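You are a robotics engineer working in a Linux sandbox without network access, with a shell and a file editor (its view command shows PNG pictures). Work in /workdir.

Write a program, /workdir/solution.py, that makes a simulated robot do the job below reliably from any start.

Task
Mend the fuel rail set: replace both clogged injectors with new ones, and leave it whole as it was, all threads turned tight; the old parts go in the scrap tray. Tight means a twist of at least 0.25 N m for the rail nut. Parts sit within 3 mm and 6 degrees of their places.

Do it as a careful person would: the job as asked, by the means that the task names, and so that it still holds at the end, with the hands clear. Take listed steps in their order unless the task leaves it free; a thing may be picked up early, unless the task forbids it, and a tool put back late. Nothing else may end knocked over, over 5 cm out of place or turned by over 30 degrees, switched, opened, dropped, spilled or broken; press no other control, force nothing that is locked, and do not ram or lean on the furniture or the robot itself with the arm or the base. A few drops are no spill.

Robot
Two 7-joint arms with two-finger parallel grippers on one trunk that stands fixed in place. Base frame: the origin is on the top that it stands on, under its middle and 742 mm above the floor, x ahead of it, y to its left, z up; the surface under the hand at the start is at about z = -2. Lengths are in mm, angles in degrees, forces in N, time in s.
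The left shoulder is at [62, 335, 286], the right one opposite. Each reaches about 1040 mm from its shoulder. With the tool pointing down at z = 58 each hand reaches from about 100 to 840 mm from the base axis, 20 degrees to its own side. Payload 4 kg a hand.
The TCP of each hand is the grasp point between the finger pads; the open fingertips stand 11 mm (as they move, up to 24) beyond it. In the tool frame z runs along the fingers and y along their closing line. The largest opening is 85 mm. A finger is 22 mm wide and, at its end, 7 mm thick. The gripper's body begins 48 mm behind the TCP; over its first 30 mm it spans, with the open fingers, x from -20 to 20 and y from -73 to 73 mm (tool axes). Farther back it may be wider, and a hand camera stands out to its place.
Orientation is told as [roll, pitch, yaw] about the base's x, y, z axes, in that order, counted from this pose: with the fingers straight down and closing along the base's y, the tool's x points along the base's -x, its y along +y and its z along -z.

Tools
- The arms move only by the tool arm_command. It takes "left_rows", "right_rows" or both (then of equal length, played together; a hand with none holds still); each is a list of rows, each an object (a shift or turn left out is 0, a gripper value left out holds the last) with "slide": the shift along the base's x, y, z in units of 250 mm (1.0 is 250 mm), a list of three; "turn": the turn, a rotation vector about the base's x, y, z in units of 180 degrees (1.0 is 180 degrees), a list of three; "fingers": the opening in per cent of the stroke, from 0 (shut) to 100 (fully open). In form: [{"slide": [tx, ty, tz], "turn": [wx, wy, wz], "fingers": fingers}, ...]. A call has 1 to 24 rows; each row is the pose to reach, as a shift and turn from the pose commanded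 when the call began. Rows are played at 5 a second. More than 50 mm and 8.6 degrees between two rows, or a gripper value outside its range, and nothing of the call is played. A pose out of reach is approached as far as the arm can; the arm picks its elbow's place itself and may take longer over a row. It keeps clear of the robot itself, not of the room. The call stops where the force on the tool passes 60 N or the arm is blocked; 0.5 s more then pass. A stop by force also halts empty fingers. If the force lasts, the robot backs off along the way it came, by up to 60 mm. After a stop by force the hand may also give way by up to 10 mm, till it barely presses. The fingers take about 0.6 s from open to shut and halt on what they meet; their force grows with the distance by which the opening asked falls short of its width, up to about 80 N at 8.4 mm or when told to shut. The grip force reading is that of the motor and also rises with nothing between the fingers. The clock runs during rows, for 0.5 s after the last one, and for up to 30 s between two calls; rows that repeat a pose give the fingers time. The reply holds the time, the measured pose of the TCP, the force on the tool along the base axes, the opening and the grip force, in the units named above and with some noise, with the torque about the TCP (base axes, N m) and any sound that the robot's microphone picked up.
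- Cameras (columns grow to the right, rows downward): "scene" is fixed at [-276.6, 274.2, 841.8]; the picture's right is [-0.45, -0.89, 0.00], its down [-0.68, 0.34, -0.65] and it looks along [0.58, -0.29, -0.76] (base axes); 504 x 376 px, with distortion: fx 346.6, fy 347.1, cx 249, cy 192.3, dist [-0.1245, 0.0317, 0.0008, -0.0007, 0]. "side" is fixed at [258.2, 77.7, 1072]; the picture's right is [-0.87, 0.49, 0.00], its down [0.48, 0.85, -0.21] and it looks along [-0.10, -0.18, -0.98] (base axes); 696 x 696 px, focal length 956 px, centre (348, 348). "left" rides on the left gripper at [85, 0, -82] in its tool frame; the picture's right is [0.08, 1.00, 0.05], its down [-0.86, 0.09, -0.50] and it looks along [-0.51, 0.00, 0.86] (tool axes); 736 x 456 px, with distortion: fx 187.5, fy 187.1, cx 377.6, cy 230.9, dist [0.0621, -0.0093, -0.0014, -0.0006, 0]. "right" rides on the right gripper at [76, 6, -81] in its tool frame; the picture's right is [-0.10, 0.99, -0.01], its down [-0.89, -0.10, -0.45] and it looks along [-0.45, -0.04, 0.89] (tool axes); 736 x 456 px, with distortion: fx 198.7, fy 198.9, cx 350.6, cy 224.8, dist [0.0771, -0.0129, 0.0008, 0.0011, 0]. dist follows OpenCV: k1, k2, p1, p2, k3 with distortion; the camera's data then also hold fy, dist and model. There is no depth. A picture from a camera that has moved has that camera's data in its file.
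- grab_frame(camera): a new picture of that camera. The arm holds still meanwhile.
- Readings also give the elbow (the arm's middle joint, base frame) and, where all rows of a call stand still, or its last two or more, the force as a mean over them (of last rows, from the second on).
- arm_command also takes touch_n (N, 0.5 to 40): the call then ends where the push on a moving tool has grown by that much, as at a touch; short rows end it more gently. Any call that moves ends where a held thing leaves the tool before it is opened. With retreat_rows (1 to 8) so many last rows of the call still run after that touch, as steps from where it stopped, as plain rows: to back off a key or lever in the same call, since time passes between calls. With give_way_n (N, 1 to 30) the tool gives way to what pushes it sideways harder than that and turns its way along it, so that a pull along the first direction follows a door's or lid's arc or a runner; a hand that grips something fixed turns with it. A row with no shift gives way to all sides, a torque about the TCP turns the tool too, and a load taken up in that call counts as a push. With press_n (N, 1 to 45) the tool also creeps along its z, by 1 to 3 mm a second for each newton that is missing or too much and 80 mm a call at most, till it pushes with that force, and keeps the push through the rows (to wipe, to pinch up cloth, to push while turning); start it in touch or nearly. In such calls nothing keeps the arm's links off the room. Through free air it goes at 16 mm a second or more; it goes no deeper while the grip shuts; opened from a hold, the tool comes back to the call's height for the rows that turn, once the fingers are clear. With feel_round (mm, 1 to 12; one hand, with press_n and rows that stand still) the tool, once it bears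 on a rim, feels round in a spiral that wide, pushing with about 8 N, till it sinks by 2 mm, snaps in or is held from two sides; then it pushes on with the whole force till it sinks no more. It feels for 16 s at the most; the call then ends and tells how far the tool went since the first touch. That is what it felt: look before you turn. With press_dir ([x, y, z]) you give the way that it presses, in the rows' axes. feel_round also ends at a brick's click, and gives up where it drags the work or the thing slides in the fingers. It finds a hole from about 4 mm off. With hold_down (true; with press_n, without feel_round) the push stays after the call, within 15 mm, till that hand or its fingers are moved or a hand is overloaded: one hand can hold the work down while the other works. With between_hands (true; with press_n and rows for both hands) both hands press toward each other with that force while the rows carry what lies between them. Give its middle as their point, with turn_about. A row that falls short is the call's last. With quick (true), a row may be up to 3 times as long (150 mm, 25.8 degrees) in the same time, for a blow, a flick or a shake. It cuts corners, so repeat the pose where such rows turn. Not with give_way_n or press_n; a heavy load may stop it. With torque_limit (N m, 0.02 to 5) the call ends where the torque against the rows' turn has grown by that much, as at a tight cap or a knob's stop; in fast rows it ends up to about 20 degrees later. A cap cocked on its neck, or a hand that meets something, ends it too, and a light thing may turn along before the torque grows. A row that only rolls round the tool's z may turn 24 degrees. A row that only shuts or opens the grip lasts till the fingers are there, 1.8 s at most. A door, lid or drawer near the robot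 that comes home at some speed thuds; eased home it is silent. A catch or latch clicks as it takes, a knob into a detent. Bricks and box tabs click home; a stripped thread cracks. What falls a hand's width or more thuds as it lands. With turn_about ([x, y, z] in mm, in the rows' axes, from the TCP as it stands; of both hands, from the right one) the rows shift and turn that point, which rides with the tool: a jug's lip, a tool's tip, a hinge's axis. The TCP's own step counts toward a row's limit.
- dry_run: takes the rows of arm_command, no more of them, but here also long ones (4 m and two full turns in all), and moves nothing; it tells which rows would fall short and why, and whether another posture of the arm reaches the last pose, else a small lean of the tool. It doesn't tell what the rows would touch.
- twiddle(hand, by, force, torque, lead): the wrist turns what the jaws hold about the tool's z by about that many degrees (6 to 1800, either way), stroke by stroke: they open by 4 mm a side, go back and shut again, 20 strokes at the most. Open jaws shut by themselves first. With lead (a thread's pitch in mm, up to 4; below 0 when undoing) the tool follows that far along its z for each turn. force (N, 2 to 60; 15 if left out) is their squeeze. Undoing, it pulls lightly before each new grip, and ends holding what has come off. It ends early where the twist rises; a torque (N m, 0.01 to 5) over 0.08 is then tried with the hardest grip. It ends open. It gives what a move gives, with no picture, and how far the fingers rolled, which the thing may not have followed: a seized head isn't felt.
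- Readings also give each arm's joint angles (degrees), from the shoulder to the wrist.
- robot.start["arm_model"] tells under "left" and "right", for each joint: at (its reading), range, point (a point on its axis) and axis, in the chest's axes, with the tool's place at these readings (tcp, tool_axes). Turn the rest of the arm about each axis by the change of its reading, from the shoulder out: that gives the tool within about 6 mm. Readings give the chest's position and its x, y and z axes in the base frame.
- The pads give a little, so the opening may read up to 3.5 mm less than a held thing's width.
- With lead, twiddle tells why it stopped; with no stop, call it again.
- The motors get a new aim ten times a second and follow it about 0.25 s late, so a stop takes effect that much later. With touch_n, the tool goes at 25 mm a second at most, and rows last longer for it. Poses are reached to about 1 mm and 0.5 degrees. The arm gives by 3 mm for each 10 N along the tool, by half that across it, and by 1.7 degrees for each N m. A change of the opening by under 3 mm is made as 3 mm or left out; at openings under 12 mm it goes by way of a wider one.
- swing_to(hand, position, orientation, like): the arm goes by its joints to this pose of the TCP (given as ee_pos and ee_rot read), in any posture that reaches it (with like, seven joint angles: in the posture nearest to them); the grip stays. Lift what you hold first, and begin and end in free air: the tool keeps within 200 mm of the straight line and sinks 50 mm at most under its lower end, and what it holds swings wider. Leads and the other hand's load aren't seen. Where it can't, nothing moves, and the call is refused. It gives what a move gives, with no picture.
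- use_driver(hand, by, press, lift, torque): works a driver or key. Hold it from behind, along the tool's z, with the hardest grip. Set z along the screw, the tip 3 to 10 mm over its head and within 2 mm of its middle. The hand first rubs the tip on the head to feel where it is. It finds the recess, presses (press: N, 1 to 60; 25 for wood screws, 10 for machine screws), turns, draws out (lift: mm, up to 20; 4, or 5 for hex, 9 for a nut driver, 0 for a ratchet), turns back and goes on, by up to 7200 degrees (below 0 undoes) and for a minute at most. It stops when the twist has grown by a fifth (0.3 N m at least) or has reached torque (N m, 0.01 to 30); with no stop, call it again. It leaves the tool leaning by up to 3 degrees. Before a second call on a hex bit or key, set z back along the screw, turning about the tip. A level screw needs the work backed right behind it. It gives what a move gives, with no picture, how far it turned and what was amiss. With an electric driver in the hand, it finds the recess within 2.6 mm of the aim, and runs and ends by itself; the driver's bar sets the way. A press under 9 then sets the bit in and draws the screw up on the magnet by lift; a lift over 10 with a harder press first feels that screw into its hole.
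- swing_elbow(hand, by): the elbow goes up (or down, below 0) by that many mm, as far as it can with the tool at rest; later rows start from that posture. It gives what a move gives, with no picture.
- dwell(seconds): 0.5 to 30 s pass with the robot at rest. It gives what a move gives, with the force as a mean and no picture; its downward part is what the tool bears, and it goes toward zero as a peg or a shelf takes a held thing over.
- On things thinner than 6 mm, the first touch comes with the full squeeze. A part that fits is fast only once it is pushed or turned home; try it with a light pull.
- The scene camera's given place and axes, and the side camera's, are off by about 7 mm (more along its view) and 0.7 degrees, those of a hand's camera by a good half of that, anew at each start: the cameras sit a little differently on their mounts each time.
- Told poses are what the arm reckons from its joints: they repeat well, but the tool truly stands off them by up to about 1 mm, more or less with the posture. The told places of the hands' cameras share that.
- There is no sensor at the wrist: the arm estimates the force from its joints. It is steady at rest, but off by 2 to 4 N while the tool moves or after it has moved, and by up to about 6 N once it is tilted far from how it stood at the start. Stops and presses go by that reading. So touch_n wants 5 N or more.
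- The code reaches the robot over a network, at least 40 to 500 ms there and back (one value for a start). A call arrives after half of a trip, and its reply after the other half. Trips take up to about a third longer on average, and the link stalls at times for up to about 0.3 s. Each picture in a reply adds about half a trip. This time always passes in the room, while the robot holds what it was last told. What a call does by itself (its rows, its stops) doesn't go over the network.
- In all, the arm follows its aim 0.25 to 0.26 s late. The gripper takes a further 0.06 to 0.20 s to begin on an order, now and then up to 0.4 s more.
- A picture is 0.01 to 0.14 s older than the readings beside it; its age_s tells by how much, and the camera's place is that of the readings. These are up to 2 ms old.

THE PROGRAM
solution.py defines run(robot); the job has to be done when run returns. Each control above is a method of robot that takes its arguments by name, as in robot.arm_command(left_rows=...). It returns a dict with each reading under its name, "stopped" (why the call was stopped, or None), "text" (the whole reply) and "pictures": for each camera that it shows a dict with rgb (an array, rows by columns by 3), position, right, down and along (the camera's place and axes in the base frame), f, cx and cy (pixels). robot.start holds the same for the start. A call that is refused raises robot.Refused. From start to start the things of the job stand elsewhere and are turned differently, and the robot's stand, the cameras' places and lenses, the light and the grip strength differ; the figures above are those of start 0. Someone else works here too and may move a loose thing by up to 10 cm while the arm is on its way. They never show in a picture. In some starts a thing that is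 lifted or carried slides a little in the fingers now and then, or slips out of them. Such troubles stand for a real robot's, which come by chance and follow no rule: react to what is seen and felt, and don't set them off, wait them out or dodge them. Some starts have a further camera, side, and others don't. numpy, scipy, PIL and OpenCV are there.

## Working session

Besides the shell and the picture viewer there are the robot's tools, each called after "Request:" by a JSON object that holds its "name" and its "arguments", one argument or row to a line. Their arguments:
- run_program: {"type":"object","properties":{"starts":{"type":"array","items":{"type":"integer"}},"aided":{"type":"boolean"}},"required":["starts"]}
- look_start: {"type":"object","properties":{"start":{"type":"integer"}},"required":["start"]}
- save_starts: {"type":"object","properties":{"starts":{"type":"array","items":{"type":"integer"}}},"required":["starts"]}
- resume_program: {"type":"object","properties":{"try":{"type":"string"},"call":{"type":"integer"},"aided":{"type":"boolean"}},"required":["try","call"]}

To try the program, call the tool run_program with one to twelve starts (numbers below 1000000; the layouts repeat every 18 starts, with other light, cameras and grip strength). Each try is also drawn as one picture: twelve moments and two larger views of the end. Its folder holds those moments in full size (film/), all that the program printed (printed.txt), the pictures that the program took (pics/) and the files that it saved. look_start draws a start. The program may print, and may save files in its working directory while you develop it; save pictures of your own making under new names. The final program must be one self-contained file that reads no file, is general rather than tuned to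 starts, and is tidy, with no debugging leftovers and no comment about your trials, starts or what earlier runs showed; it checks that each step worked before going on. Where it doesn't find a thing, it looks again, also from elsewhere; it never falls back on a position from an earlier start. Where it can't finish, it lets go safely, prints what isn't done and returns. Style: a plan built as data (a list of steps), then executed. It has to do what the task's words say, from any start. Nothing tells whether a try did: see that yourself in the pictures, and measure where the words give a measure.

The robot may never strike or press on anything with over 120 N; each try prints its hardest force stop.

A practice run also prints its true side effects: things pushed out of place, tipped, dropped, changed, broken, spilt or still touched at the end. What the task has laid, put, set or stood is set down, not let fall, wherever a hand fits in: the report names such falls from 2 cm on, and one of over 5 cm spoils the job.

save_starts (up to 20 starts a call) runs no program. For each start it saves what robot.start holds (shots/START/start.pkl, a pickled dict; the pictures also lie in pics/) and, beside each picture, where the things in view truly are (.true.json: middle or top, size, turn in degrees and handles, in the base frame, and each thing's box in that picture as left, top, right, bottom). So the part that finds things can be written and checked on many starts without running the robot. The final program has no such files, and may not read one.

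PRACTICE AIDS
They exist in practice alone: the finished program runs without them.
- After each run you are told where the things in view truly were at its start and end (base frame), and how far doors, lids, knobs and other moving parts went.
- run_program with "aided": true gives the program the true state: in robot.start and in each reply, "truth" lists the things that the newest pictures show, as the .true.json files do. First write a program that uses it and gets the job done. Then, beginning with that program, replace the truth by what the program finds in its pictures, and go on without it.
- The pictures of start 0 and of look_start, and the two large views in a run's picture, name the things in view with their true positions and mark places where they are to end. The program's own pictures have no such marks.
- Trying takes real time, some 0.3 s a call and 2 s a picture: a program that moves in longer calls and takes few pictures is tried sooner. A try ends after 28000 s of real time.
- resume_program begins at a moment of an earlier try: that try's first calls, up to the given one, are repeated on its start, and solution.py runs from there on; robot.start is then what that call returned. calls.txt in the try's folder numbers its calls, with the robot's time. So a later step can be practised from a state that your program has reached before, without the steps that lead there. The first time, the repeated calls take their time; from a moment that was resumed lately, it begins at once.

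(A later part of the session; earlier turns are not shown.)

```bash
cd /workdir/dev; cat src/e_hands.py; cat src/d_parts.py
```

```text
# ---------------------------------------------------------------- the hands

FREE_ROOM = 25.0
PLAY = 12.0
TOUCH = 10.0
GIVE = 0.3
BOWS = 0, -35, 35, -70, 70, -110, 110, -160, 160


def true_camera_shift(view):
    """How far a hand camera truly is off its told place, found from where it sees the open fingers.

    The view is given in the tool frame, and so is the shift.
    """
    h, t = OPEN / 2, fingertip(OPEN)
    edges = [(np.multiply(a, (1, side, 1)), np.multiply(b, (1, side, 1)), side) for side in (-1, 1)
             for a, b in (((-11, h, t - 30), (-11, h, t - 4)), ((-6.5, h, t), (7.5, h, t)))]
    points = np.vstack([np.linspace(a, b, 10) for a, b, _ in edges])
    along = np.repeat([unit(b - a) * side for a, b, side in edges], 10, axis=0)
    normals = unit(view.project(points + along) - view.project(points))[:, ::-1] * (1, -1)
    across = np.arange(-14, 14.1, 0.7)
    shifts = box(across, across, np.arange(-14, 14.1, 2)) @ axes_from(view.camera.at, Y).T
    pixels, light = view.project(points - shifts[:, None]), np.log(view.tint("light") + 20)
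    contrast = np.clip(sample(light, pixels + normals) - sample(light, pixels - normals), -0.6, 0.6).mean(1)
    shift = shifts[contrast.argmax()]
    for _ in range(3):
        seen = find_edges(view, "dark", view.project(points - shift), normals, 2)[0]
        shift = least_squares(lambda d: ((view.project(points - d) - seen) * normals).sum(1), shift,
                              loss="soft_l1", f_scale=0.3).x
    return shift


class Hand:
    """One arm with its gripper and camera. `readings` is shared by both hands."""

    def __init__(self, robot, name, readings):
        self.robot, self.name, self.readings = robot, name, readings
        self.side = 1 if name == "left" else -1
        self.shoulder = SHOULDER * (1, self.side, 1)
        self.rest = from_above((370, 540 * self.side, 380), 60 * self.side)
        self.aim = self.pose
        self.mount = self.pose.inverse() @ camera_of(robot.start["pictures"][name])
        self.correction = upright(ORIGIN)
        self.held, self.grasp, self.held_gap, self.snapped = None, None, 0.0, False
        self.grip = self.first_grip = self.grip_bias = None
        self.random = np.random.default_rng(0)

    def read(self, what):
        return np.array(self.readings[f"{self.name}_{what}"], float)

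    @property
    def pose(self):
        rotation = Rotation.from_euler("xyz", self.read("ee_rot"), degrees=True)
        return Pose(self.read("ee_pos"), rotation.as_matrix() @ DOWN)

    @property
    def gap(self):
        return float(self.read("finger_gap"))

    @property
    def push(self):
        """The force with which the tool pushes down; below 0 it pulls."""
        return self.read("contact_force")[2]

    @property
    def load(self):
        """The parts of what is held, in the tool frame."""
        return self.held.parts(self.grip) if self.held else []

    def reach_to(self, point):
        return norm((point - self.shoulder)[:2])

    def heard(self, sound):
        return any(line.startswith("heard") and sound in line for line in self.readings["text"].splitlines())

    def arm_parts(self, tool=None):
        """The arm's links as they stand, or as they would with the tool at a pose."""
        elbow = elbow_for(self.side, tool) if tool else self.read("elbow")
        return [rod(self.shoulder, elbow, 62), rod(elbow, (tool or self.pose).backed(HAND_LENGTH).at, 55)]

    def parts(self, tool=None):
        return self.arm_parts(tool) + (tool or self.pose).place(gripper_parts(self.gap) + WRIST_PARTS + self.load)

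    def gauge(self, obstacles, gap=None):
        """A function that tells how much room the arm and its load would have with the tool at a pose."""
        points = hand_points(round(gap or self.gap))
        points = np.vstack([points, wireframe(self.load, 15)]) if self.held else points

        def room(tool, solid=obstacles):
            forearm = np.linspace(elbow_for(self.side, tool), tool.backed(HAND_LENGTH).at, 8)
            return solid.clearance(tool(points), solid.clearance(forearm, 105) - 50)

        return room

    def take_picture(self):
        return self.robot.grab_frame(camera=self.name)["pictures"][self.name]

    def calibrate(self, pictures):
        """Sets the camera's place right by pictures from several poses, in whose mean only the fingers stay sharp."""
        mean = dict(pictures[0], rgb=np.mean([picture["rgb"] for picture in pictures], axis=0))
        self.correction = upright(true_camera_shift(View(mean, self.mount)) @ self.mount.axes)

    def look(self, picture=None):
        """The view of a picture from its camera, or else of a new one."""
        picture = picture or self.take_picture()
        view = View(picture, camera_of(picture) @ self.correction)
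        return view.without((camera_of(picture) @ self.mount.inverse()).place(gripper_parts(self.gap)))

    def take(self, thing, grasp):
        """Notes that the fingers have shut on a thing, which brings it to their middle."""
        self.held, self.grasp, self.held_gap = thing, grasp, self.gap
        self.grip = (grasp.tool.inverse() @ thing.pose).moved(grasp.tool.local(self.pose.at) * (-1, 0, -1))
        if grasp.hold == "top":
            self.know_grip(self.grip, self.look())

    def see_grip(self, view):
        return self.held.fit_in_hand([view.seen_from(self.pose)], self.first_grip)

    def know_grip(self, grip, view):
        """Takes a measure of the grip, and notes by how much the hand's own view is off it."""
        self.grip = self.first_grip = grip
        self.grip_bias = self.see_grip(view).inverse() @ grip

    def check_grip(self):
        """Looks how far a thing held by its top has slid in the fingers, and tells whether it is still held so."""
        if abs(self.gap - self.held_gap) > 2.5:
            self.grasp.hold = "awkward"
        if self.grasp.hold == "top":
            self.grip = self.see_grip(self.look()) @ self.grip_bias
        return self.grasp.hold == "top"

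    def tool_for_load(self, pose):
        """The tool pose that brings the held thing to a pose."""
        return pose @ self.grip.inverse()

    def leave(self):
        """Notes that the held thing stays where it is now."""
        thing, self.held = self.held, None
        thing.pose = self.pose @ self.grip
        return thing

    def rows(self, poses):
        """The rows for poses, with turns that run on smoothly past half a revolution."""
        rows, last = [], ORIGIN
        for shift, vector in map(self.aim.way_to, poses):
            last = min(vector, vector - 360 * unit(vector), key=lambda v: norm(v - last))
            rows.append({"slide": (shift / 250).tolist(), "turn": (last / 180).tolist()})
        return rows

    def note(self, reply, aim=None):
        """Takes in the reply to a call that moved this arm."""
        self.readings.update(reply)
        self.aim = self.pose if aim is None or reply["stopped"] else aim
        self.snapped = self.heard("snap") or self.snapped and not self.heard("pop")
        if self.held and (self.gap < self.held_gap / 2 or "left the tool" in reply["text"]):
            thing = self.leave()
            thing.lost = True
            raise Trouble(f"the {thing.name} slipped out of the {self.name} hand")

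    def command(self, rows, **options):
        """Plays rows and tells whether they were stopped."""
        aim = self.aim.moved(np.multiply(rows[-1].get("slide", ORIGIN), 250))
        aim = aim.turned(np.multiply(rows[-1].get("turn", ORIGIN), 180))
        self.note(self.robot.arm_command(**{f"{self.name}_rows": rows}, **options), aim)
        if "out of reach" in self.readings["text"]:
            self.aim = self.pose
            raise Trouble(f"the {self.name} arm cannot reach its place")
        return bool(self.readings["stopped"])

    def set_gap(self, gap):
        self.command([{"fingers": float(np.clip(gap / 85 * 100, 0, 100))}])

    def is_at(self, pose, slack):
        shift, vector = self.pose.way_to(pose)
        return norm(shift) < slack and norm(vector) < slack * 0.6

    def follow(self, poses):
        """Goes through poses in free air and comes to rest at the last."""
        poses = [*poses, poses[-1]]
        for first in range(0, len(poses), 24):
            if self.command(self.rows(poses[first:first + 24])):
                raise Trouble(f"the {self.name} arm was stopped on its way")
        if not self.is_at(poses[-1], 2.0):
            self.command([{}, {}])
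        if not self.is_at(poses[-1], 8.0):
            raise Trouble(f"the {self.name} arm did not get to its place")

    def line(self, goal, step, start=None):
        start = start or self.aim
        shift, vector = start.way_to(goal)
        count = int(max(norm(shift) / step, norm(vector) / 8)) + 1
        return [start.moved(shift * k / count).turned(vector * k / count) for k in range(1, count + 1)]

    def move(self, goal, step=30):
        self.follow(self.line(goal, step))

    def settle(self, goal):
        """Goes to a pose and corrects what the readings show to be left over."""
        for slack in (0.4, 0.8, 1.0):
            if self.is_at(goal, slack):
                break
            self.aim = self.pose
            self.move(goal)

    def shift(self, vector, step=30, **options):
        """Shifts the aim, in touch with things or not, and tells whether that was stopped."""
        return self.command(self.rows(self.line(self.aim.moved(vector), step)), **options)

    def feel(self, vector, force=TOUCH):
        """Shifts slowly and tells whether that ended at a touch. A touch counts once it is felt twice."""
        end, way, first_touch = self.aim.at + vector, unit(vector), None
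        while self.shift(vector, max(2.0, norm(vector) / 23), touch_n=force):
            vector = way * ((end - self.aim.at) @ way)
            if vector @ way < GIVE * force + 1 or first_touch is not None and norm(self.aim.at - first_touch) < 1:
                return True
            first_touch = self.aim.at
        return False

    def ease_off(self):
        """Stops pushing down or pulling up."""
        self.shift((self.pose.at - self.aim.at) * Z)

    def press(self, force):
        """Pushes down until a snap is heard, the force is reached or the tool is driven aside, and eases off."""
        for _ in range(18):
            is_over = self.snapped or self.push >= force or norm((self.pose.at - self.aim.at)[:2]) > 5
            if is_over or self.shift(-np.clip((force - self.push) / 10, 0.7, 2) * Z):
                break
        self.ease_off()

    def is_held_down(self):
        """Tells by a light pull whether what the fingers grip is fast."""
        height = self.pose.at[2]
        self.shift(4 * Z)
        rise = self.pose.at[2] - height
        self.shift(-4 * Z)
        return rise < 2.5

    def roll(self, angle, rise=0.0, step=11, **options):
        """Turns the upright tool about the vertical, and tells whether that was stopped."""
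        count = int(abs(angle) / step) + 1
        axis = -self.aim.axes[:, 2]
        return self.command([{"turn": (axis * angle * k / count / 180).tolist(),
                              "slide": [0, 0, rise * k / count / 250]}
                             for k in range(1, count + 1)], **options)

    def twist_met(self, angle):
        """Turns what lies between the fingers with the hardest grip, lets go, and tells the twist that this freed."""
        self.set_gap(0)
        self.roll(angle)
        twist = self.read("wrist_torque")[2]
        self.set_gap(self.gap + PLAY / 2)
        return twist - self.read("wrist_torque")[2]

    def can_bend_to(self, pose):
        joints = joints_for(self.side, pose)
        return all(JOINTS_POSSIBLE[k, 0] <= joints[k] <= JOINTS_POSSIBLE[k, 1] for k in (3, 5))

    def raised(self, pose, height):
        """The pose lifted toward a height, as far as the joints allow."""
        while pose.at[2] < height and self.can_bend_to(pose.moved(20 * Z)):
            pose = pose.moved(20 * Z)
        return pose

    def drawn_clear(self, pose, room):
        """The pose drawn back until it has room round it, as far as the joints allow."""
        best, most = pose, room(pose)
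        for backed in map(pose.backed, range(15, 160, 15)):
            if most >= FREE_ROOM or not self.can_bend_to(backed):
                break
            best, most = max((best, most), (backed, room(backed)), key=lambda pair: pair[1])
        return best

    def arc(self, first, last):
        """The tool poses by which the joints go straight from one posture to another."""
        postures = np.linspace(first, last, int(abs(last - first).max() / 3) + 2)
        fine = [tool_for(self.side, joints) for joints in postures]
        steps = [max(norm(shift) / 40, norm(vector) / 7) for shift, vector in map(Pose.way_to, fine, fine[1:])]
        even_steps = np.linspace(0, sum(steps), int(sum(steps) + 1.99))
        shares = np.interp(even_steps, np.cumsum([0] + steps), np.linspace(0, 1, len(fine)))
        return [tool_for(self.side, first + (last - first) * share) for share in shares[1:]]

    def bowed(self, poses, bow):
        """The way on from the first of these poses to the last, with its middle bent aside by so much."""
        aside = bow * turn(Z * heading(poses[-1].at - poses[0].at)) @ Y
        shares = 1 - np.linspace(-1, 1, len(poses)) ** 4
        poses = [pose.moved(share * aside) for pose, share in zip(poses, shares)]
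        return [pose for start, goal in zip(poses, poses[1:]) for pose in self.line(goal, 45, start)]

    def search(self, first, last, is_free):
        """A free route between postures, from trees of short moves grown at both ends; None if they do not meet."""
        def nearest(tree, joints):
            return min(tree, key=lambda path: norm((path[-1] - joints) * JOINT_LEVERS))

        trees = [[first]], [[last]]
        for count in range(1200):
            target = self.random.uniform(*JOINTS_POSSIBLE.T)
            path = nearest(trees[count % 2], target)
            way = target - path[-1]
            path = path + [path[-1] + way * min(1, self.random.uniform(4, 25) / norm(way * JOINT_LEVERS))]
            if is_free(self.arc(*path[-2:])):
                trees[count % 2].append(path)
                rest = nearest(trees[1 - count % 2], path[-1])
                if is_free(self.arc(path[-1], rest[-1])):
                    path, route = (rest + path[::-1] if count % 2 else path + rest[::-1]), []
                    while len(path) > 1:
                        far = next((k for k in range(len(path) - 1, 1, -1) if is_free(self.arc(path[0], path[k]))), 1)
                        route, path = route + self.arc(path[0], path[far]), path[far:]
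                    return route
        return None

    def plain_routes(self, start, goal):
        """Routes between two poses that rise, cross and sink, the lowest first; for a load also ones that bow aside."""
        for height in (0, 120, 180, 240, 320, 420):
            up, down = self.raised(start, height), self.raised(goal, height)
            arc = [up] + self.arc(joints_for(self.side, up), joints_for(self.side, down))
            for bow in BOWS if self.held else BOWS[:1]:
                crossing = self.bowed(arc, bow)
                if not bow or all(map(self.can_bend_to, crossing)):
                    yield self.line(up, 40, start) + crossing + self.line(goal, 30, down)

    def routes(self, start, goal, room, parts, hazard):
        """Free routes between two poses, the safest first. They come close only to parts that are close at an end."""
        def is_free(route):
            return all(-120 < pose.at[0] < 720 and abs(pose.at[1]) < 660 and room(pose, kept_clear) >= 0
                       for pose in route[1::2] + route[::2])

        def risk(route):
            return hazard(np.array([self.held.middle(pose @ self.grip) for pose in route])).sum() if self.held else 0

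        plain = sorted(self.plain_routes(start, goal), key=risk)
        solids = (Solid([part]) for part in parts)
        at_ends = np.array([min(FREE_ROOM, room(start, solid), room(goal, solid)) for solid in solids])
        for slack in (3, 13, 19):
            kept_clear = Solid(parts, np.maximum(at_ends - slack, min(at_ends.min() - 3, 12)))
            yield from filter(is_free, plain)
            yield from filter(None, [self.search(joints_for(self.side, start), joints_for(self.side, goal), is_free)])

    def can_follow(self, poses):
        some = poses[::-(len(poses) // 24 + 1)][::-1]
        try:
            return "every row is in reach" in self.robot.dry_run(**{f"{self.name}_rows": self.rows(some)})["text"]
        except self.robot.Refused:
            return False

    def ease_posture(self):
        """Rolls the wrist back from beyond half a turn and brings the elbow up, which is where routes expect them."""
        wrist = self.read("joint angles")[6]
        if abs(wrist - joints_for(self.side, self.pose)[6]) > 260:
            self.roll(0.3 * wrist * self.side)
        for _ in range(3):
            if norm(self.read("elbow") - elbow_for(self.side, self.pose)) > 130:
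                self.note(self.robot.swing_elbow(hand=self.name, by=400))

    def is_wound_up(self):
        """Tells whether an empty arm is in quite another posture than routes expect."""
        joints = self.read("joint angles")
        return not self.held and (abs(joints[0]) > 160 or abs(joints - joints_for(self.side, self.pose)).max() > 120)

    def unwind(self):
        """At rest, goes by the joints to the posture that routes expect there, with the elbow out of the way."""
        joints = joints_for(self.side, self.rest)
        angles = Rotation.from_matrix(self.rest.axes @ DOWN).as_euler("xyz", degrees=True)
        if abs(self.read("joint angles") - joints).max() > 20:
            with contextlib.suppress(self.robot.Refused):
                self.note(self.robot.swing_to(hand=self.name, position=self.rest.at.tolist(),
                                              orientation=angles.tolist(), like=joints.tolist()))

    def travel(self, goal, obstacles, gap=None, hazard=None):
        """Goes to a pose, clear of the obstacles, and arrives with this opening."""
        room, present_room = self.gauge(obstacles, gap), self.gauge(obstacles)
        if room(goal) < -3:
            raise NoRoom(f"there is no room for the {self.name} hand at its place")
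        way_out = self.drawn_clear(self.aim, lambda pose: min(room(pose), present_room(pose)))
        if way_out is not self.aim:
            self.move(way_out)
        if gap and abs(gap - self.gap) > 2:
            self.set_gap(gap)
        self.ease_posture()
        way_in, self.aim = self.drawn_clear(goal, room), self.pose
        for route in self.routes(self.aim, way_in, room, obstacles.parts, hazard):
            route += self.line(goal, 25, way_in)
            if self.can_follow(route):
                self.follow(route)
                self.ease_posture()
                return
        raise NoRoom(f"the {self.name} arm finds no way to its place")
# ---------------------------------------------------------------- the parts' shapes

# The manifold's frame: on the table between the studs, x along the row, y toward the plenum.
SEATS, STUDS = (-108, -36, 36, 108), (-158, 158)
SEAT_HEIGHT, RAIL_HEIGHT, NUT_HEIGHT, STUD_TOP = 45.4, 100.0, 131.0, 143.0
MANIFOLD = ([box((-176, 176), (-25, 25), (0, 42)), rod((-130, 103, 38), (125, 103, 38), 27),
             box((124, 130), (75, 131), (0, 68))]
            + [rod((x, 0, 43), (x, 0, 58), 14) for x in SEATS]
            + [rod((x, 26, 24), (x, 84, 40), 15) for x in SEATS]
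            + [part + (x, 0, 0) for x in STUDS for part in (
                box((-20, 20), (-50, 50), (0, 4)), box((-6, 6), (-45, 45), (4, 8)),
                rod((0, 0, 43), (0, 0, 126), 10), rod((0, 0, 126), (0, 0, STUD_TOP), 3))])

# The rail, from the middle of its cups' rims.
RAIL_TUBE = np.vstack([box((-129, 129), (-11, 11), (13, 29)), box((-129, 129), (-9, 9), (31,))])
RAIL_EARS = [part for x in STUDS for part in (box((0.81 * x, x), (-7.8, 7.8), (26, 31)),
                                              lathe((26, 11), (31, 11)) + (x, 0, 0))]
RAIL_CUPS = [lathe((0, 10.3), (13, 10.3)) + (x, 0, 0) for x in SEATS]
RAIL_VALVE = [lathe((31, 6.5), (35.5, 6.5), sides=6), lathe((35.5, 4.7), (45.5, 4.7))]
RAIL = [RAIL_TUBE, *RAIL_EARS, *RAIL_CUPS, *RAIL_VALVE]

# A nut, from the boss on its underside. Its faces are told by their rims and holes,
# and by rings that lie in the hole, on the face, inside the rim and outside it.
NUT = lathe((0, 8.7), (3.5, 12.5), (15, 12.5))
NUT_EDGES = {1: [("any", lathe((15, 11.8))), ("dark", lathe((15, 4.1)))],
             -1: [("any", lathe((3.5, 12))), ("dark", lathe((0, 4.1)))]}
NUT_RINGS = {1: lathe((15, 2.5), (15, 8), (15, 10), (15, 14), sides=16),
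             -1: lathe((0, 2.5), (0, 6.7), (3.5, 10.5), (3.5, 14.5), sides=16)}

# Points on a nut's side as seen from its x, and points just beside it.
NUT_ARC = np.array([turn(Z * way) @ (12.5, 0, 0) for way in (-59, -31, -10, 10, 31, 59)])
NUT_SIDE = [np.vstack([NUT_ARC + 5.5 * Z, NUT_ARC + 9.5 * Z, NUT_ARC + 13.5 * Z, NUT_ARC[1:-1] / 2 + 1.5 * Z]),
            np.vstack([NUT_ARC + 17.5 * Z, NUT_ARC[::5] + 1.5 * Z, NUT_ARC[1:-1] / 2 - 2.5 * Z,
                       box((0,), (-15, 15), (5.5, 9.5, 13.5))])]

# An injector, from the tip of its nozzle, with the connector toward -y.
CONNECTOR = Pose(46.0 * Z, turn(X * 23.5))
INJECTOR_BODY = [lathe((23, 9.9), (50.8, 9.9), (54, 7.5)), CONNECTOR(box((-6.9, 6.9), (-19, -6), (-4.4, 4.4)))]
INJECTOR_ENDS = [lathe((0.5, 5), (3, 6.5), (13.5, 6.5)), lathe((13.5, 8.9), (23, 8.9)),
                 lathe((54, 6.4), (61, 6.4), (64, 4.3))]
INJECTOR_RINGS = [lathe((7.8, 6.8)), lathe((59.5, 6.7))]
INJECTOR_SOCKET = [CONNECTOR(box((-5.5, 5.5), (-19.4, -18.4), (-4, 4)))]
INJECTOR = INJECTOR_BODY + INJECTOR_ENDS

# The spares holder, from the table under its middle.
HOLDER = [box((-24, 24), (-59, 59), (0, 4))] + [lathe((4, 14), (21, 14)) + (0, y, 0) for y in (-32, 32)]

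TRAY_HEIGHT, TRAY_SIDES = 36.0, (112, 150)

# The leaflet's stand, from the middle of its front edge; x runs from -1 to 1 over its width.
LEAFLET = np.vstack([box((-1, 1), (-8, 215), (0,)), box((-1, 1), (150, 215), (297,))])
LEAFLET_LEAN, LEAFLET_WIDTH = 28.0, 430.0
```

```bash
cd /workdir/dev; cat src/i_steps.py; cat src/b_robot_model.py
```

```text
# ---------------------------------------------------------------- the steps

PITCH, STROKE, SHORT_STROKE = 1.25, 260, 19
STROKES = [(STROKE, 0)] + [(span, way * (STROKE - span) / 2) for span in (170, 130, 90) for way in (-1, 0, 1)]
TIGHT, TWIST_ERROR, AMPLE_TWIST, TWIST_LIMIT = 0.25, 0.02, 0.4, 0.6
PUSH_LIMIT = 50.0
FAR_TRAY = 14.0

# Where an injector may go in the tray: how far off its middle, how high, and at what cost. The last is on the other.
TRAY_SPOTS = (-24, 5, 0), (24, 5, 0), (-36, 5, 1), (36, 5, 1), (0, 5, 1.5), (0, 38, 9)


def ring_offsets(*radii):
    return [(0, 0, 0)] + [turn(Z * way) @ (radius, 0, 0) for radius in radii for way in (0, 180, 60, 240, 120, 300)]


def find_everything(worker):
    views = worker.survey(SURVEY)
    try:
        worker.bench = Bench(views)
    except Trouble:
        worker.bench = Bench(worker.survey(WIDER_SURVEY))


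def choose_stroke(worker, nut):
    """The hand that can best turn a nut on its stud, the heading in the middle of its stroke, and the stroke's span."""
    options = []
    for hand, (span, middle) in itertools.product(worker.hands, STROKES):
        middle += heading(nut.pose.at - hand.shoulder)
        poses = [nut.top_grasp(middle + angle, upright(nut.pose.at + rise * Z)).tool
                 for rise in (0, 38) for angle in np.linspace(-span, span, 14) / 2]
        cost = (STROKE - span) / 40 + hand.reach_to(nut.pose.at) / 300
        options.append((cost, hand, poses, nut.top_width + PLAY, middle, span))
    hand, _, _, middle, span = worker.choose(options, [nut, worker.bench.rail], ample=6)
    return hand, middle, span


def look_at_nut(worker, hand, nut, middle, stroke):
    """Finds a nut on its stud from three sides, ends above it where the stroke begins, and returns the views."""
    worker.go(hand, from_above(nut.pose.at + 55 * Z, middle), OPEN)
    views = [hand.look()]
    for angle in (stroke / 2, -stroke):
        hand.roll(angle)
        hand.move(hand.aim)
        views.append(hand.look())
    pose, match = nut.find(views, nut.middle(), 0, worker.bench.table)
    if match < GOOD_MATCH - 0.1 or pose.axes[2, 2] < 0.7:
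        worker.locate(nut)
        nut.mounted = nut.home is None or norm(nut.pose.at - nut.home.at) < 15
        raise Trouble("the nut is not seen on its stud")
    nut.pose = pose
    return views


def grip_nut(worker, hand, nut, higher=0.0):
    grasp = nut.top_grasp(heading(hand.aim.axes[:, 0]), nut.pose.moved(higher * Z))
    hand.set_gap(grasp.width + PLAY)
    worker.close_on(hand, nut, grasp)


def regrip_nut(hand, angle):
    """Lets go of a nut, rolls the hand and grips it again."""
    width = hand.gap
    hand.set_gap(width + PLAY)
    hand.roll(angle)
    hand.set_gap(0)
    if abs(hand.gap - width) > 3.5:
        raise Trouble("the nut is no longer between the fingers")


def unscrew(worker, number):
    bench, nut = worker.bench, worker.bench.nuts[number]
    hand, middle, span = choose_stroke(worker, nut)
    views = look_at_nut(worker, hand, nut, middle, span)
    bench.fit_to_ear(views, number)
    grip_nut(worker, hand, nut)
    grip = nut.top_grasp(0, upright(ORIGIN)).tool.inverse()
    for _ in range(0, 12 * 360, span):
        before = hand.pose @ grip
        if hand.roll(span, span / 360 * PITCH):
            raise Trouble("the nut does not turn")
        nut.pose = hand.pose @ grip
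        if nut.pose.at[2] > bench.studs[number][2] + 4 and not hand.is_held_down():
            break
        regrip_nut(hand, -span)
    else:
        raise Trouble("the nut does not come off")
    hand.feel(-8 * Z)
    nut.pose = hand.pose @ grip
    nut.home = nut.pose.moved((before.at - nut.pose.at) * (0.5, 0.5, 0))
    worker.lift(hand, nut, Grasp(hand.pose, hand.gap), 25)


def put_aside(worker, thing):
    worker.park(worker.fetch(thing), [thing.taker])


def take_off_nut(worker, number):
    nut = worker.bench.nuts[number]
    if nut.mounted:
        unscrew(worker, number)
    put_aside(worker, nut)


def reach_for(worker, thing, cost_of):
    """Brings a hand above a thing on the set, and returns it with its grasp. An arm pulls best close in."""
    costs = {hand: cost_of(hand) + max(0, hand.reach_to(thing.pose.at) - 430) / 12 for hand in worker.hands}
    options = [(costs[hand] + grasp.cost, hand, [grasp.tool], grasp.width + PLAY, grasp)
               for hand in worker.hands for grasp in thing.grasps(worker.bench.table)]
    hand, _, gap, grasp = worker.choose(options, [thing])
    worker.go(hand, grasp.tool.backed(45), gap)
    return hand, grasp


def take_off_rail(worker):
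    bench, rail = worker.bench, worker.bench.rail
    if rail.mounted:
        bench.fit_to_studs()
        hand, grasp = reach_for(worker, rail, lambda hand: hand.reach_to(bench.tray.at) / 1000)
        worker.close_on(hand, rail, grasp)
        worker.lift(hand, rail, grasp)
    put_aside(worker, rail)


def choose_tray_place(worker, hand, injector, grip):
    """A tool pose that lays an injector in the tray, and its cost; the flatter, the better."""
    tray, gap, options = worker.bench.tray, (hand.gap if hand.held else injector.top_width) + PLAY, []
    for tilt, way, roll in itertools.product((62, 52, 40, 27, 15), range(0, 360, 30), range(0, 360, 45)):
        ahead, across = (turn(Z * way) @ tray.axes).T[:2]
        tool = from_above(ORIGIN, heading(ahead) + roll).turned(across * -tilt)
        middle, lowest = injector.middle(tool @ grip), np.vstack(injector.parts(tool @ grip))[:, 2].min()
        cost = (middle[2] - lowest) / 6 + tilt / 100 + 0.5 * abs(tool.axes[2, 1])
        beside = unit(np.cross(Z, (tool @ grip).axes[:, 2]))
        for aside, height, extra in TRAY_SPOTS:
            placed = tool.moved(tray.at + aside * beside - middle * (1, 1, 0) + (height - lowest) * Z)
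            poses = [placed, placed.moved(40 * Z), placed.backed(35)]
            options.append((cost + extra, hand, poses, gap, cost))
    _, (tool, *_), _, cost = worker.choose(options, least=4, ample=12)
    return tool, cost + strain(hand.side, tool)


def tray_cost(worker, hand, injector, grip):
    try:
        cost = choose_tray_place(worker, hand, injector, grip)[1]
    except NoRoom:
        return FAR_TRAY
    worker.tried.pop()
    return min(cost, FAR_TRAY)


def pull_injector(worker, injector):
    grip = injector.top_grasp(0, upright(ORIGIN)).tool.inverse()
    costs = {hand: tray_cost(worker, hand, injector, grip) + FAR_TRAY * (hand is injector.taker)
             for hand in worker.hands}
    hand, grasp = reach_for(worker, injector, costs.get)
    if Injector(injector.pose, injector.scale).overlap([hand.look()]) > 0.3:
        raise Trouble("the injector that was taken for clogged looks good")
    worker.close_on(hand, injector, grasp)
    worker.lift(hand, injector, grasp)


def scrap_injector(worker, number):
    bench = worker.bench
    injector = bench.seated[bench.clogged_seats[number]]
    if injector.mounted:
        pull_injector(worker, injector)
    try:
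        hand = (worker.holder_of(injector)
                or worker.pick_up(injector, lambda hand, *_: hand.reach_to(bench.tray.at) / 200))
    except NoRoom:
        if bench.is_in_tray(injector):
            print("A clogged injector has fallen into the tray, where no hand fits round it.")
            return
        raise
    if tray_cost(worker, hand, injector, hand.grip) >= FAR_TRAY:
        worker.park(hand, worker.hands)
        hand = worker.pick_up(injector, lambda other, *_: FAR_TRAY * (other is hand))
    worker.look_at_tray([hand])
    tool = choose_tray_place(worker, hand, injector, hand.grip)[0]
    worker.go(hand, tool.moved(60 * Z))
    hand.move(tool.moved(20 * Z))
    hand.feel((bench.table + 3 - hand.aim(np.vstack(hand.load))[:, 2].min()) * Z)
    if hand.pose.at[2] > tool.at[2] + 12:
        raise Trouble("the injector did not come down in the tray")
    worker.let_go(hand)
    others = [part for other in bench.seated if other is not injector for part in other.parts()]
    views = [view.without(others) for view in worker.look_at_tray([hand])]
    pose, match = injector.find(views, injector.middle(), 50, bench.table)
    if match > FAINT_MATCH:
        injector.pose = pose
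    if not bench.is_in_tray(injector):
        injector.lost = True
        raise Trouble("the injector does not lie in the tray")


def snap_in(worker, hand):
    """Presses the held injector home in its seat and lets go of it."""
    hand.snapped = False
    worker.lower_home(hand, 19, 6, ring_offsets(2.2, 4.2), 15)
    hand.press(PUSH_LIMIT)
    if not hand.snapped:
        raise Trouble("the injector does not snap into its seat")
    injector = hand.leave()
    injector.pose, injector.mounted = injector.home, True
    worker.let_go(hand)


def look_at_seat(worker, injector):
    """Finds a seated injector's pose from straight above, where its connector stands out."""
    middle, options = injector.middle(), []
    for hand, facing, height in itertools.product(worker.hands, range(0, 360, 20), (120, 150, 190)):
        tool = from_above(ORIGIN, facing)
        tool = tool.moved(middle + height * Z - tool(hand.mount.at))
        shift, vector = hand.aim.way_to(tool)
        options.append((height / 60 + norm(shift) / 300 + norm(vector) / 300, hand, [tool], OPEN))
    hand, (tool,), _ = worker.choose(options, least=10, ample=25)
    worker.go(hand, tool, OPEN)
    views = [hand.look()]
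    turned = [injector.home.turned(Z * yaw) for yaw in range(0, 360, 10)]
    pose = max(turned, key=lambda pose: injector.overlap(views, pose))
    x = align(views, lambda x: injector.outlines(pose.nudged((x[0], x[1], 0, 0, 0, x[2])))[:1], (3, 3, 15))[0]
    if injector.overlap(views, pose.nudged((x[0], x[1], 0, 0, 0, x[2]))) < 0.5:
        raise Trouble("the new injector is not seen in its seat")
    injector.pose = pose.turned(Z * x[2])


def fit_new_injector(worker, number):
    """Puts a new injector in, and again as long as its connector does not point like the others."""
    bench = worker.bench
    injector = bench.spares[number]
    injector.home = bench.seated[bench.clogged_seats[number]].home
    for slack in (3.0, 3.5, 4.0, 5.0):
        if not injector.mounted:
            snap_in(worker, worker.fetch(injector))
        look_at_seat(worker, injector)
        if abs(injector.pose.way_to(injector.home)[1][2]) < slack:
            return
        hand, grasp = reach_for(worker, injector, lambda hand: norm(hand.aim.at - injector.pose.at) / 300)
        worker.close_on(hand, injector, grasp)
        worker.lift(hand, injector, grasp, 18)
    raise Trouble("the injector's connector does not point the right way")


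def put_back_rail(worker):
    rail = worker.bench.rail
    if not rail.mounted:
        hand = worker.fetch(rail)
        worker.lower_home(hand, 22, 6, ring_offsets(1.6) + [(0, 0, 0.6), (0, 0, -0.6)] + ring_offsets(3.2), 15)
        hand.snapped = False
        hand.press(20)
        if not hand.is_at(hand.tool_for_load(rail.home), 4.5):
            raise Trouble("the rail is not down on its posts")
        rail.mounted = True
        worker.let_go(hand)


def start_nut(worker, nut):
    """Sets a nut on its stud and turns it until the thread holds it."""
    hand = worker.fetch(nut)
    worker.lower_home(hand, 10, 2, ring_offsets(1.6, 3.0))
    nut.mounted = True
    hand.leave()
    hand.roll(-120, -PITCH / 3, torque_limit=TWIST_LIMIT)
    worker.let_go(hand)


def turn_down(worker, hand, nut, span, height):
    """Turns a nut down from this height, to the twist limit or past the turns it needs."""
    grip_nut(worker, hand, nut, 3)
    grip, lowest = hand.pose.inverse() @ nut.pose, hand.aim.at[2] - max(height, 0)
    for _ in range(0, int(max(height + 0.5, 2) / PITCH * 360), span):
        if hand.roll(-span, max(-span / 360 * PITCH, lowest - hand.aim.at[2]), torque_limit=TWIST_LIMIT):
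            break
        regrip_nut(hand, span)
    nut.pose = hand.pose @ grip
    worker.let_go(hand)


def tighten(worker, hand, nut, span):
    """Tightens a nut in short strokes until the twist is ample or the wrist is at its end; returns the greatest."""
    grip_nut(worker, hand, nut, 3)
    twist = 0.0
    for angle in [2, 4, 8] + [SHORT_STROKE] * (span // SHORT_STROKE - 1):
        twist = max(twist, hand.twist_met(-angle))
        if twist >= AMPLE_TWIST:
            break
    worker.let_go(hand)
    return twist


def screw_on_nut(worker, number):
    """Turns a nut down in rounds, until a round with the hardest grip no longer sinks it, and measures its twist."""
    nut, seat, last = worker.bench.nuts[number], worker.bench.studs[number][2], np.inf
    if not nut.mounted:
        start_nut(worker, nut)
    hand, middle, span = choose_stroke(worker, nut)
    look_at_nut(worker, hand, nut, middle, -span)
    while nut.pose.at[2] < last - 0.9:
        last = nut.pose.at[2]
        turn_down(worker, hand, nut, span, last - seat)
        look_at_nut(worker, hand, nut, middle, -span)
    if nut.pose.at[2] > seat + 3.5:
        unscrew(worker, number)
        raise Trouble("the nut does not go down on the rail")
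    nut.twist = tighten(worker, hand, nut, span)
    print(f"A rail nut has taken a twist of {nut.twist:.2f} N m.")


def clear_hands(worker):
    """Sets down whatever is still held and brings both hands to rest."""
    for hand in sorted(worker.hands, key=lambda hand: bool(hand.held)):
        if hand.held:
            worker.park(hand, [hand])
        worker.send_to_rest(hand)


PLAN = [("find the set, the tray and the new injectors", find_everything),
        ("take off the first rail nut", take_off_nut, 0),
        ("take off the second rail nut", take_off_nut, 1),
        ("take off the rail", take_off_rail),
        ("scrap the first clogged injector", scrap_injector, 0),
        ("scrap the second clogged injector", scrap_injector, 1),
        ("fit the first new injector", fit_new_injector, 0),
        ("fit the second new injector", fit_new_injector, 1),
        ("put the rail back", put_back_rail),
        ("screw the first rail nut on tight", screw_on_nut, 0),
        ("screw the second rail nut on tight", screw_on_nut, 1),
        ("bring the hands clear", clear_hands)]
ATTEMPTS = 8


def carry_out(worker, title, step, *arguments):
    """Tries a step until it has worked, and tells whether it has. Each step takes up from the state that it finds."""
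    worker.tried.clear()
    for _ in range(ATTEMPTS):
        try:
            step(worker, *arguments)
            return True
        except worker.troubles as trouble:
            print(f"Trouble in the step '{title}': {trouble}.")
            with contextlib.suppress(*worker.troubles):
                worker.draw_back()
    return False


def run(robot):
    worker = Worker(robot)
    for number, step in enumerate(PLAN):
        if not carry_out(worker, *step):
            carry_out(worker, *PLAN[-1])
            print("Not done: " + "; ".join(title for title, *_ in PLAN[number:-1] or [step]) + ".")
            return
    if min(nut.twist for nut in worker.bench.nuts) < TIGHT + TWIST_ERROR:
        print("Not done: the pads slip on a rail nut before it is surely tight.")
    else:
        print("The fuel rail set is mended.")
# ---------------------------------------------------------------- the robot's shape

OPEN = 85.3
SHOULDER = np.array([60.0, 330.0, 285.6])
UPPER_ARM, FOREARM, HAND_LENGTH = 420.8, 314.4, 309.5
JOINTS_EASY = np.array([(-120, 120), (-60, 90), (-1, 1), (25, 134), (-100, 100), (28, 100), (-110, 110)])
JOINTS_POSSIBLE = np.array([(-165, 165), (-110, 120), (-2, 2), (10, 142), (-150, 150), (12, 113), (-150, 150)])
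JOINT_LEVERS = np.array([1, 1, 0, 0.8, 0.5, 0.6, 0.25])
WRIST_PARTS = [lathe((-135, 40), (-350, 50), sides=12), box((30, 74), (-47, 47), (-170, -133)),
               box((30, 115), (-24, 24), (-128, -68))]
STAND_PARTS = ([lathe((-15, 60), (135, 60)), box((-115, 0), (-36, 36), (85, 135)),
                rod((-20, 0, 100), (-100, 0, 750), 32)]
               + [part + SHOULDER * (1, side, 0) for side in (-1, 1)
                  for part in (box((-52, 52), (-52, 52), (-15, 6)), lathe((0, 48), (200, 48), (250, 58), (335, 58)))])


def fingertip(gap):
    """How far the fingertips stand beyond the TCP at this opening."""
    return np.sqrt(57.15 ** 2 - (gap / 2 - 5.4) ** 2) - 32.3


def gripper_parts(gap):
    """The gripper as convex parts in the tool frame."""
    h, t = gap / 2, fingertip(gap)
    knuckle = box((-13.5, 13.5), (h + 21, h + 31), (t - 55, t - 46))
    hinge = box((-19.5, 19.5), (h + 1, h + 13), (t - 50, t - 39))
    finger = [box((-11, 11), (h, h + 7), (t - 38, t)),
              box((-7.5, 7.5), (h + 6, h + 14), (t - 42, t - 5)),
              np.vstack([knuckle, hinge * (0.7, 1, 1)]),
              np.vstack([knuckle, box((-13.5, 13.5), (50, 63 + h / 8), (-68 - h / 2, -60 - h / 2))]),
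              np.vstack([hinge, box((-19.5, 19.5), (7, 19), (-83, -72))])]
    body = [lathe((-56, 30), (-73, 40), (-135, 40), sides=12), box((-58, -35), (-15, 15), (-118, -82))]
    return finger + [part * (1, -1, 1) for part in finger] + body


@functools.lru_cache(maxsize=None)
def hand_points(gap):
    """Points all over the gripper, its camera and the wrist, in the tool frame."""
    return np.vstack([wireframe(gripper_parts(gap), 12), wireframe(WRIST_PARTS, 30)])


def joints_for(side, tool):
    """The joint angles that give a tool pose with the elbow up (side: 1 left, -1 right)."""
    wrist = tool.backed(HAND_LENGTH).at - SHOULDER * (1, side, 1)
    bend = np.arccos(np.clip((wrist @ wrist - UPPER_ARM ** 2 - FOREARM ** 2) / (2 * UPPER_ARM * FOREARM), -1, 1))
    lean = np.arctan2(norm(wrist[:2]), wrist[2])
    lean -= np.arctan2(FOREARM * np.sin(bend), UPPER_ARM + FOREARM * np.cos(bend))
    m = (turn(Z * heading(wrist)) @ turn(Y * np.degrees(lean + bend))).T @ tool.axes * (-1, -1, 1)
    rest = [lean, 0, bend, side * np.arctan2(m[1, 2], m[0, 2]), np.arccos(np.clip(m[2, 2], -1, 1)),
            side * np.arctan2(m[2, 1], -m[2, 0])]
    return np.array([-side * heading(wrist), *np.degrees(rest)])


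def tool_for(side, joints):
    """The inverse of joints_for."""
    upper = turn(Z * -side * joints[0]) @ turn(Y * joints[1])
    fore = upper @ turn(Y * joints[3])
    axes = fore @ turn(Z * side * joints[4]) @ turn(Y * joints[5]) @ turn(Z * (side * joints[6] + 180))
    wrist = SHOULDER * (1, side, 1) + UPPER_ARM * upper[:, 2] + FOREARM * fore[:, 2]
    return Pose(wrist + HAND_LENGTH * axes[:, 2], axes)


def elbow_for(side, tool):
    joints = joints_for(side, tool)
    return SHOULDER * (1, side, 1) + turn(Z * -side * joints[0]) @ turn(Y * joints[1]) @ (UPPER_ARM * Z)


def strain(side, tool):
    """1 for each joint that is close to its end and a little for a straight wrist; infinite out of reach."""
    joints = joints_for(side, tool)
    shares = ((joints[:, None] - JOINTS_EASY) / (JOINTS_POSSIBLE - JOINTS_EASY)).max(1).clip(0)
    return np.inf if shares.max() > 1 else float(shares @ shares + max(0, 50 - joints[5]) / 100)
```

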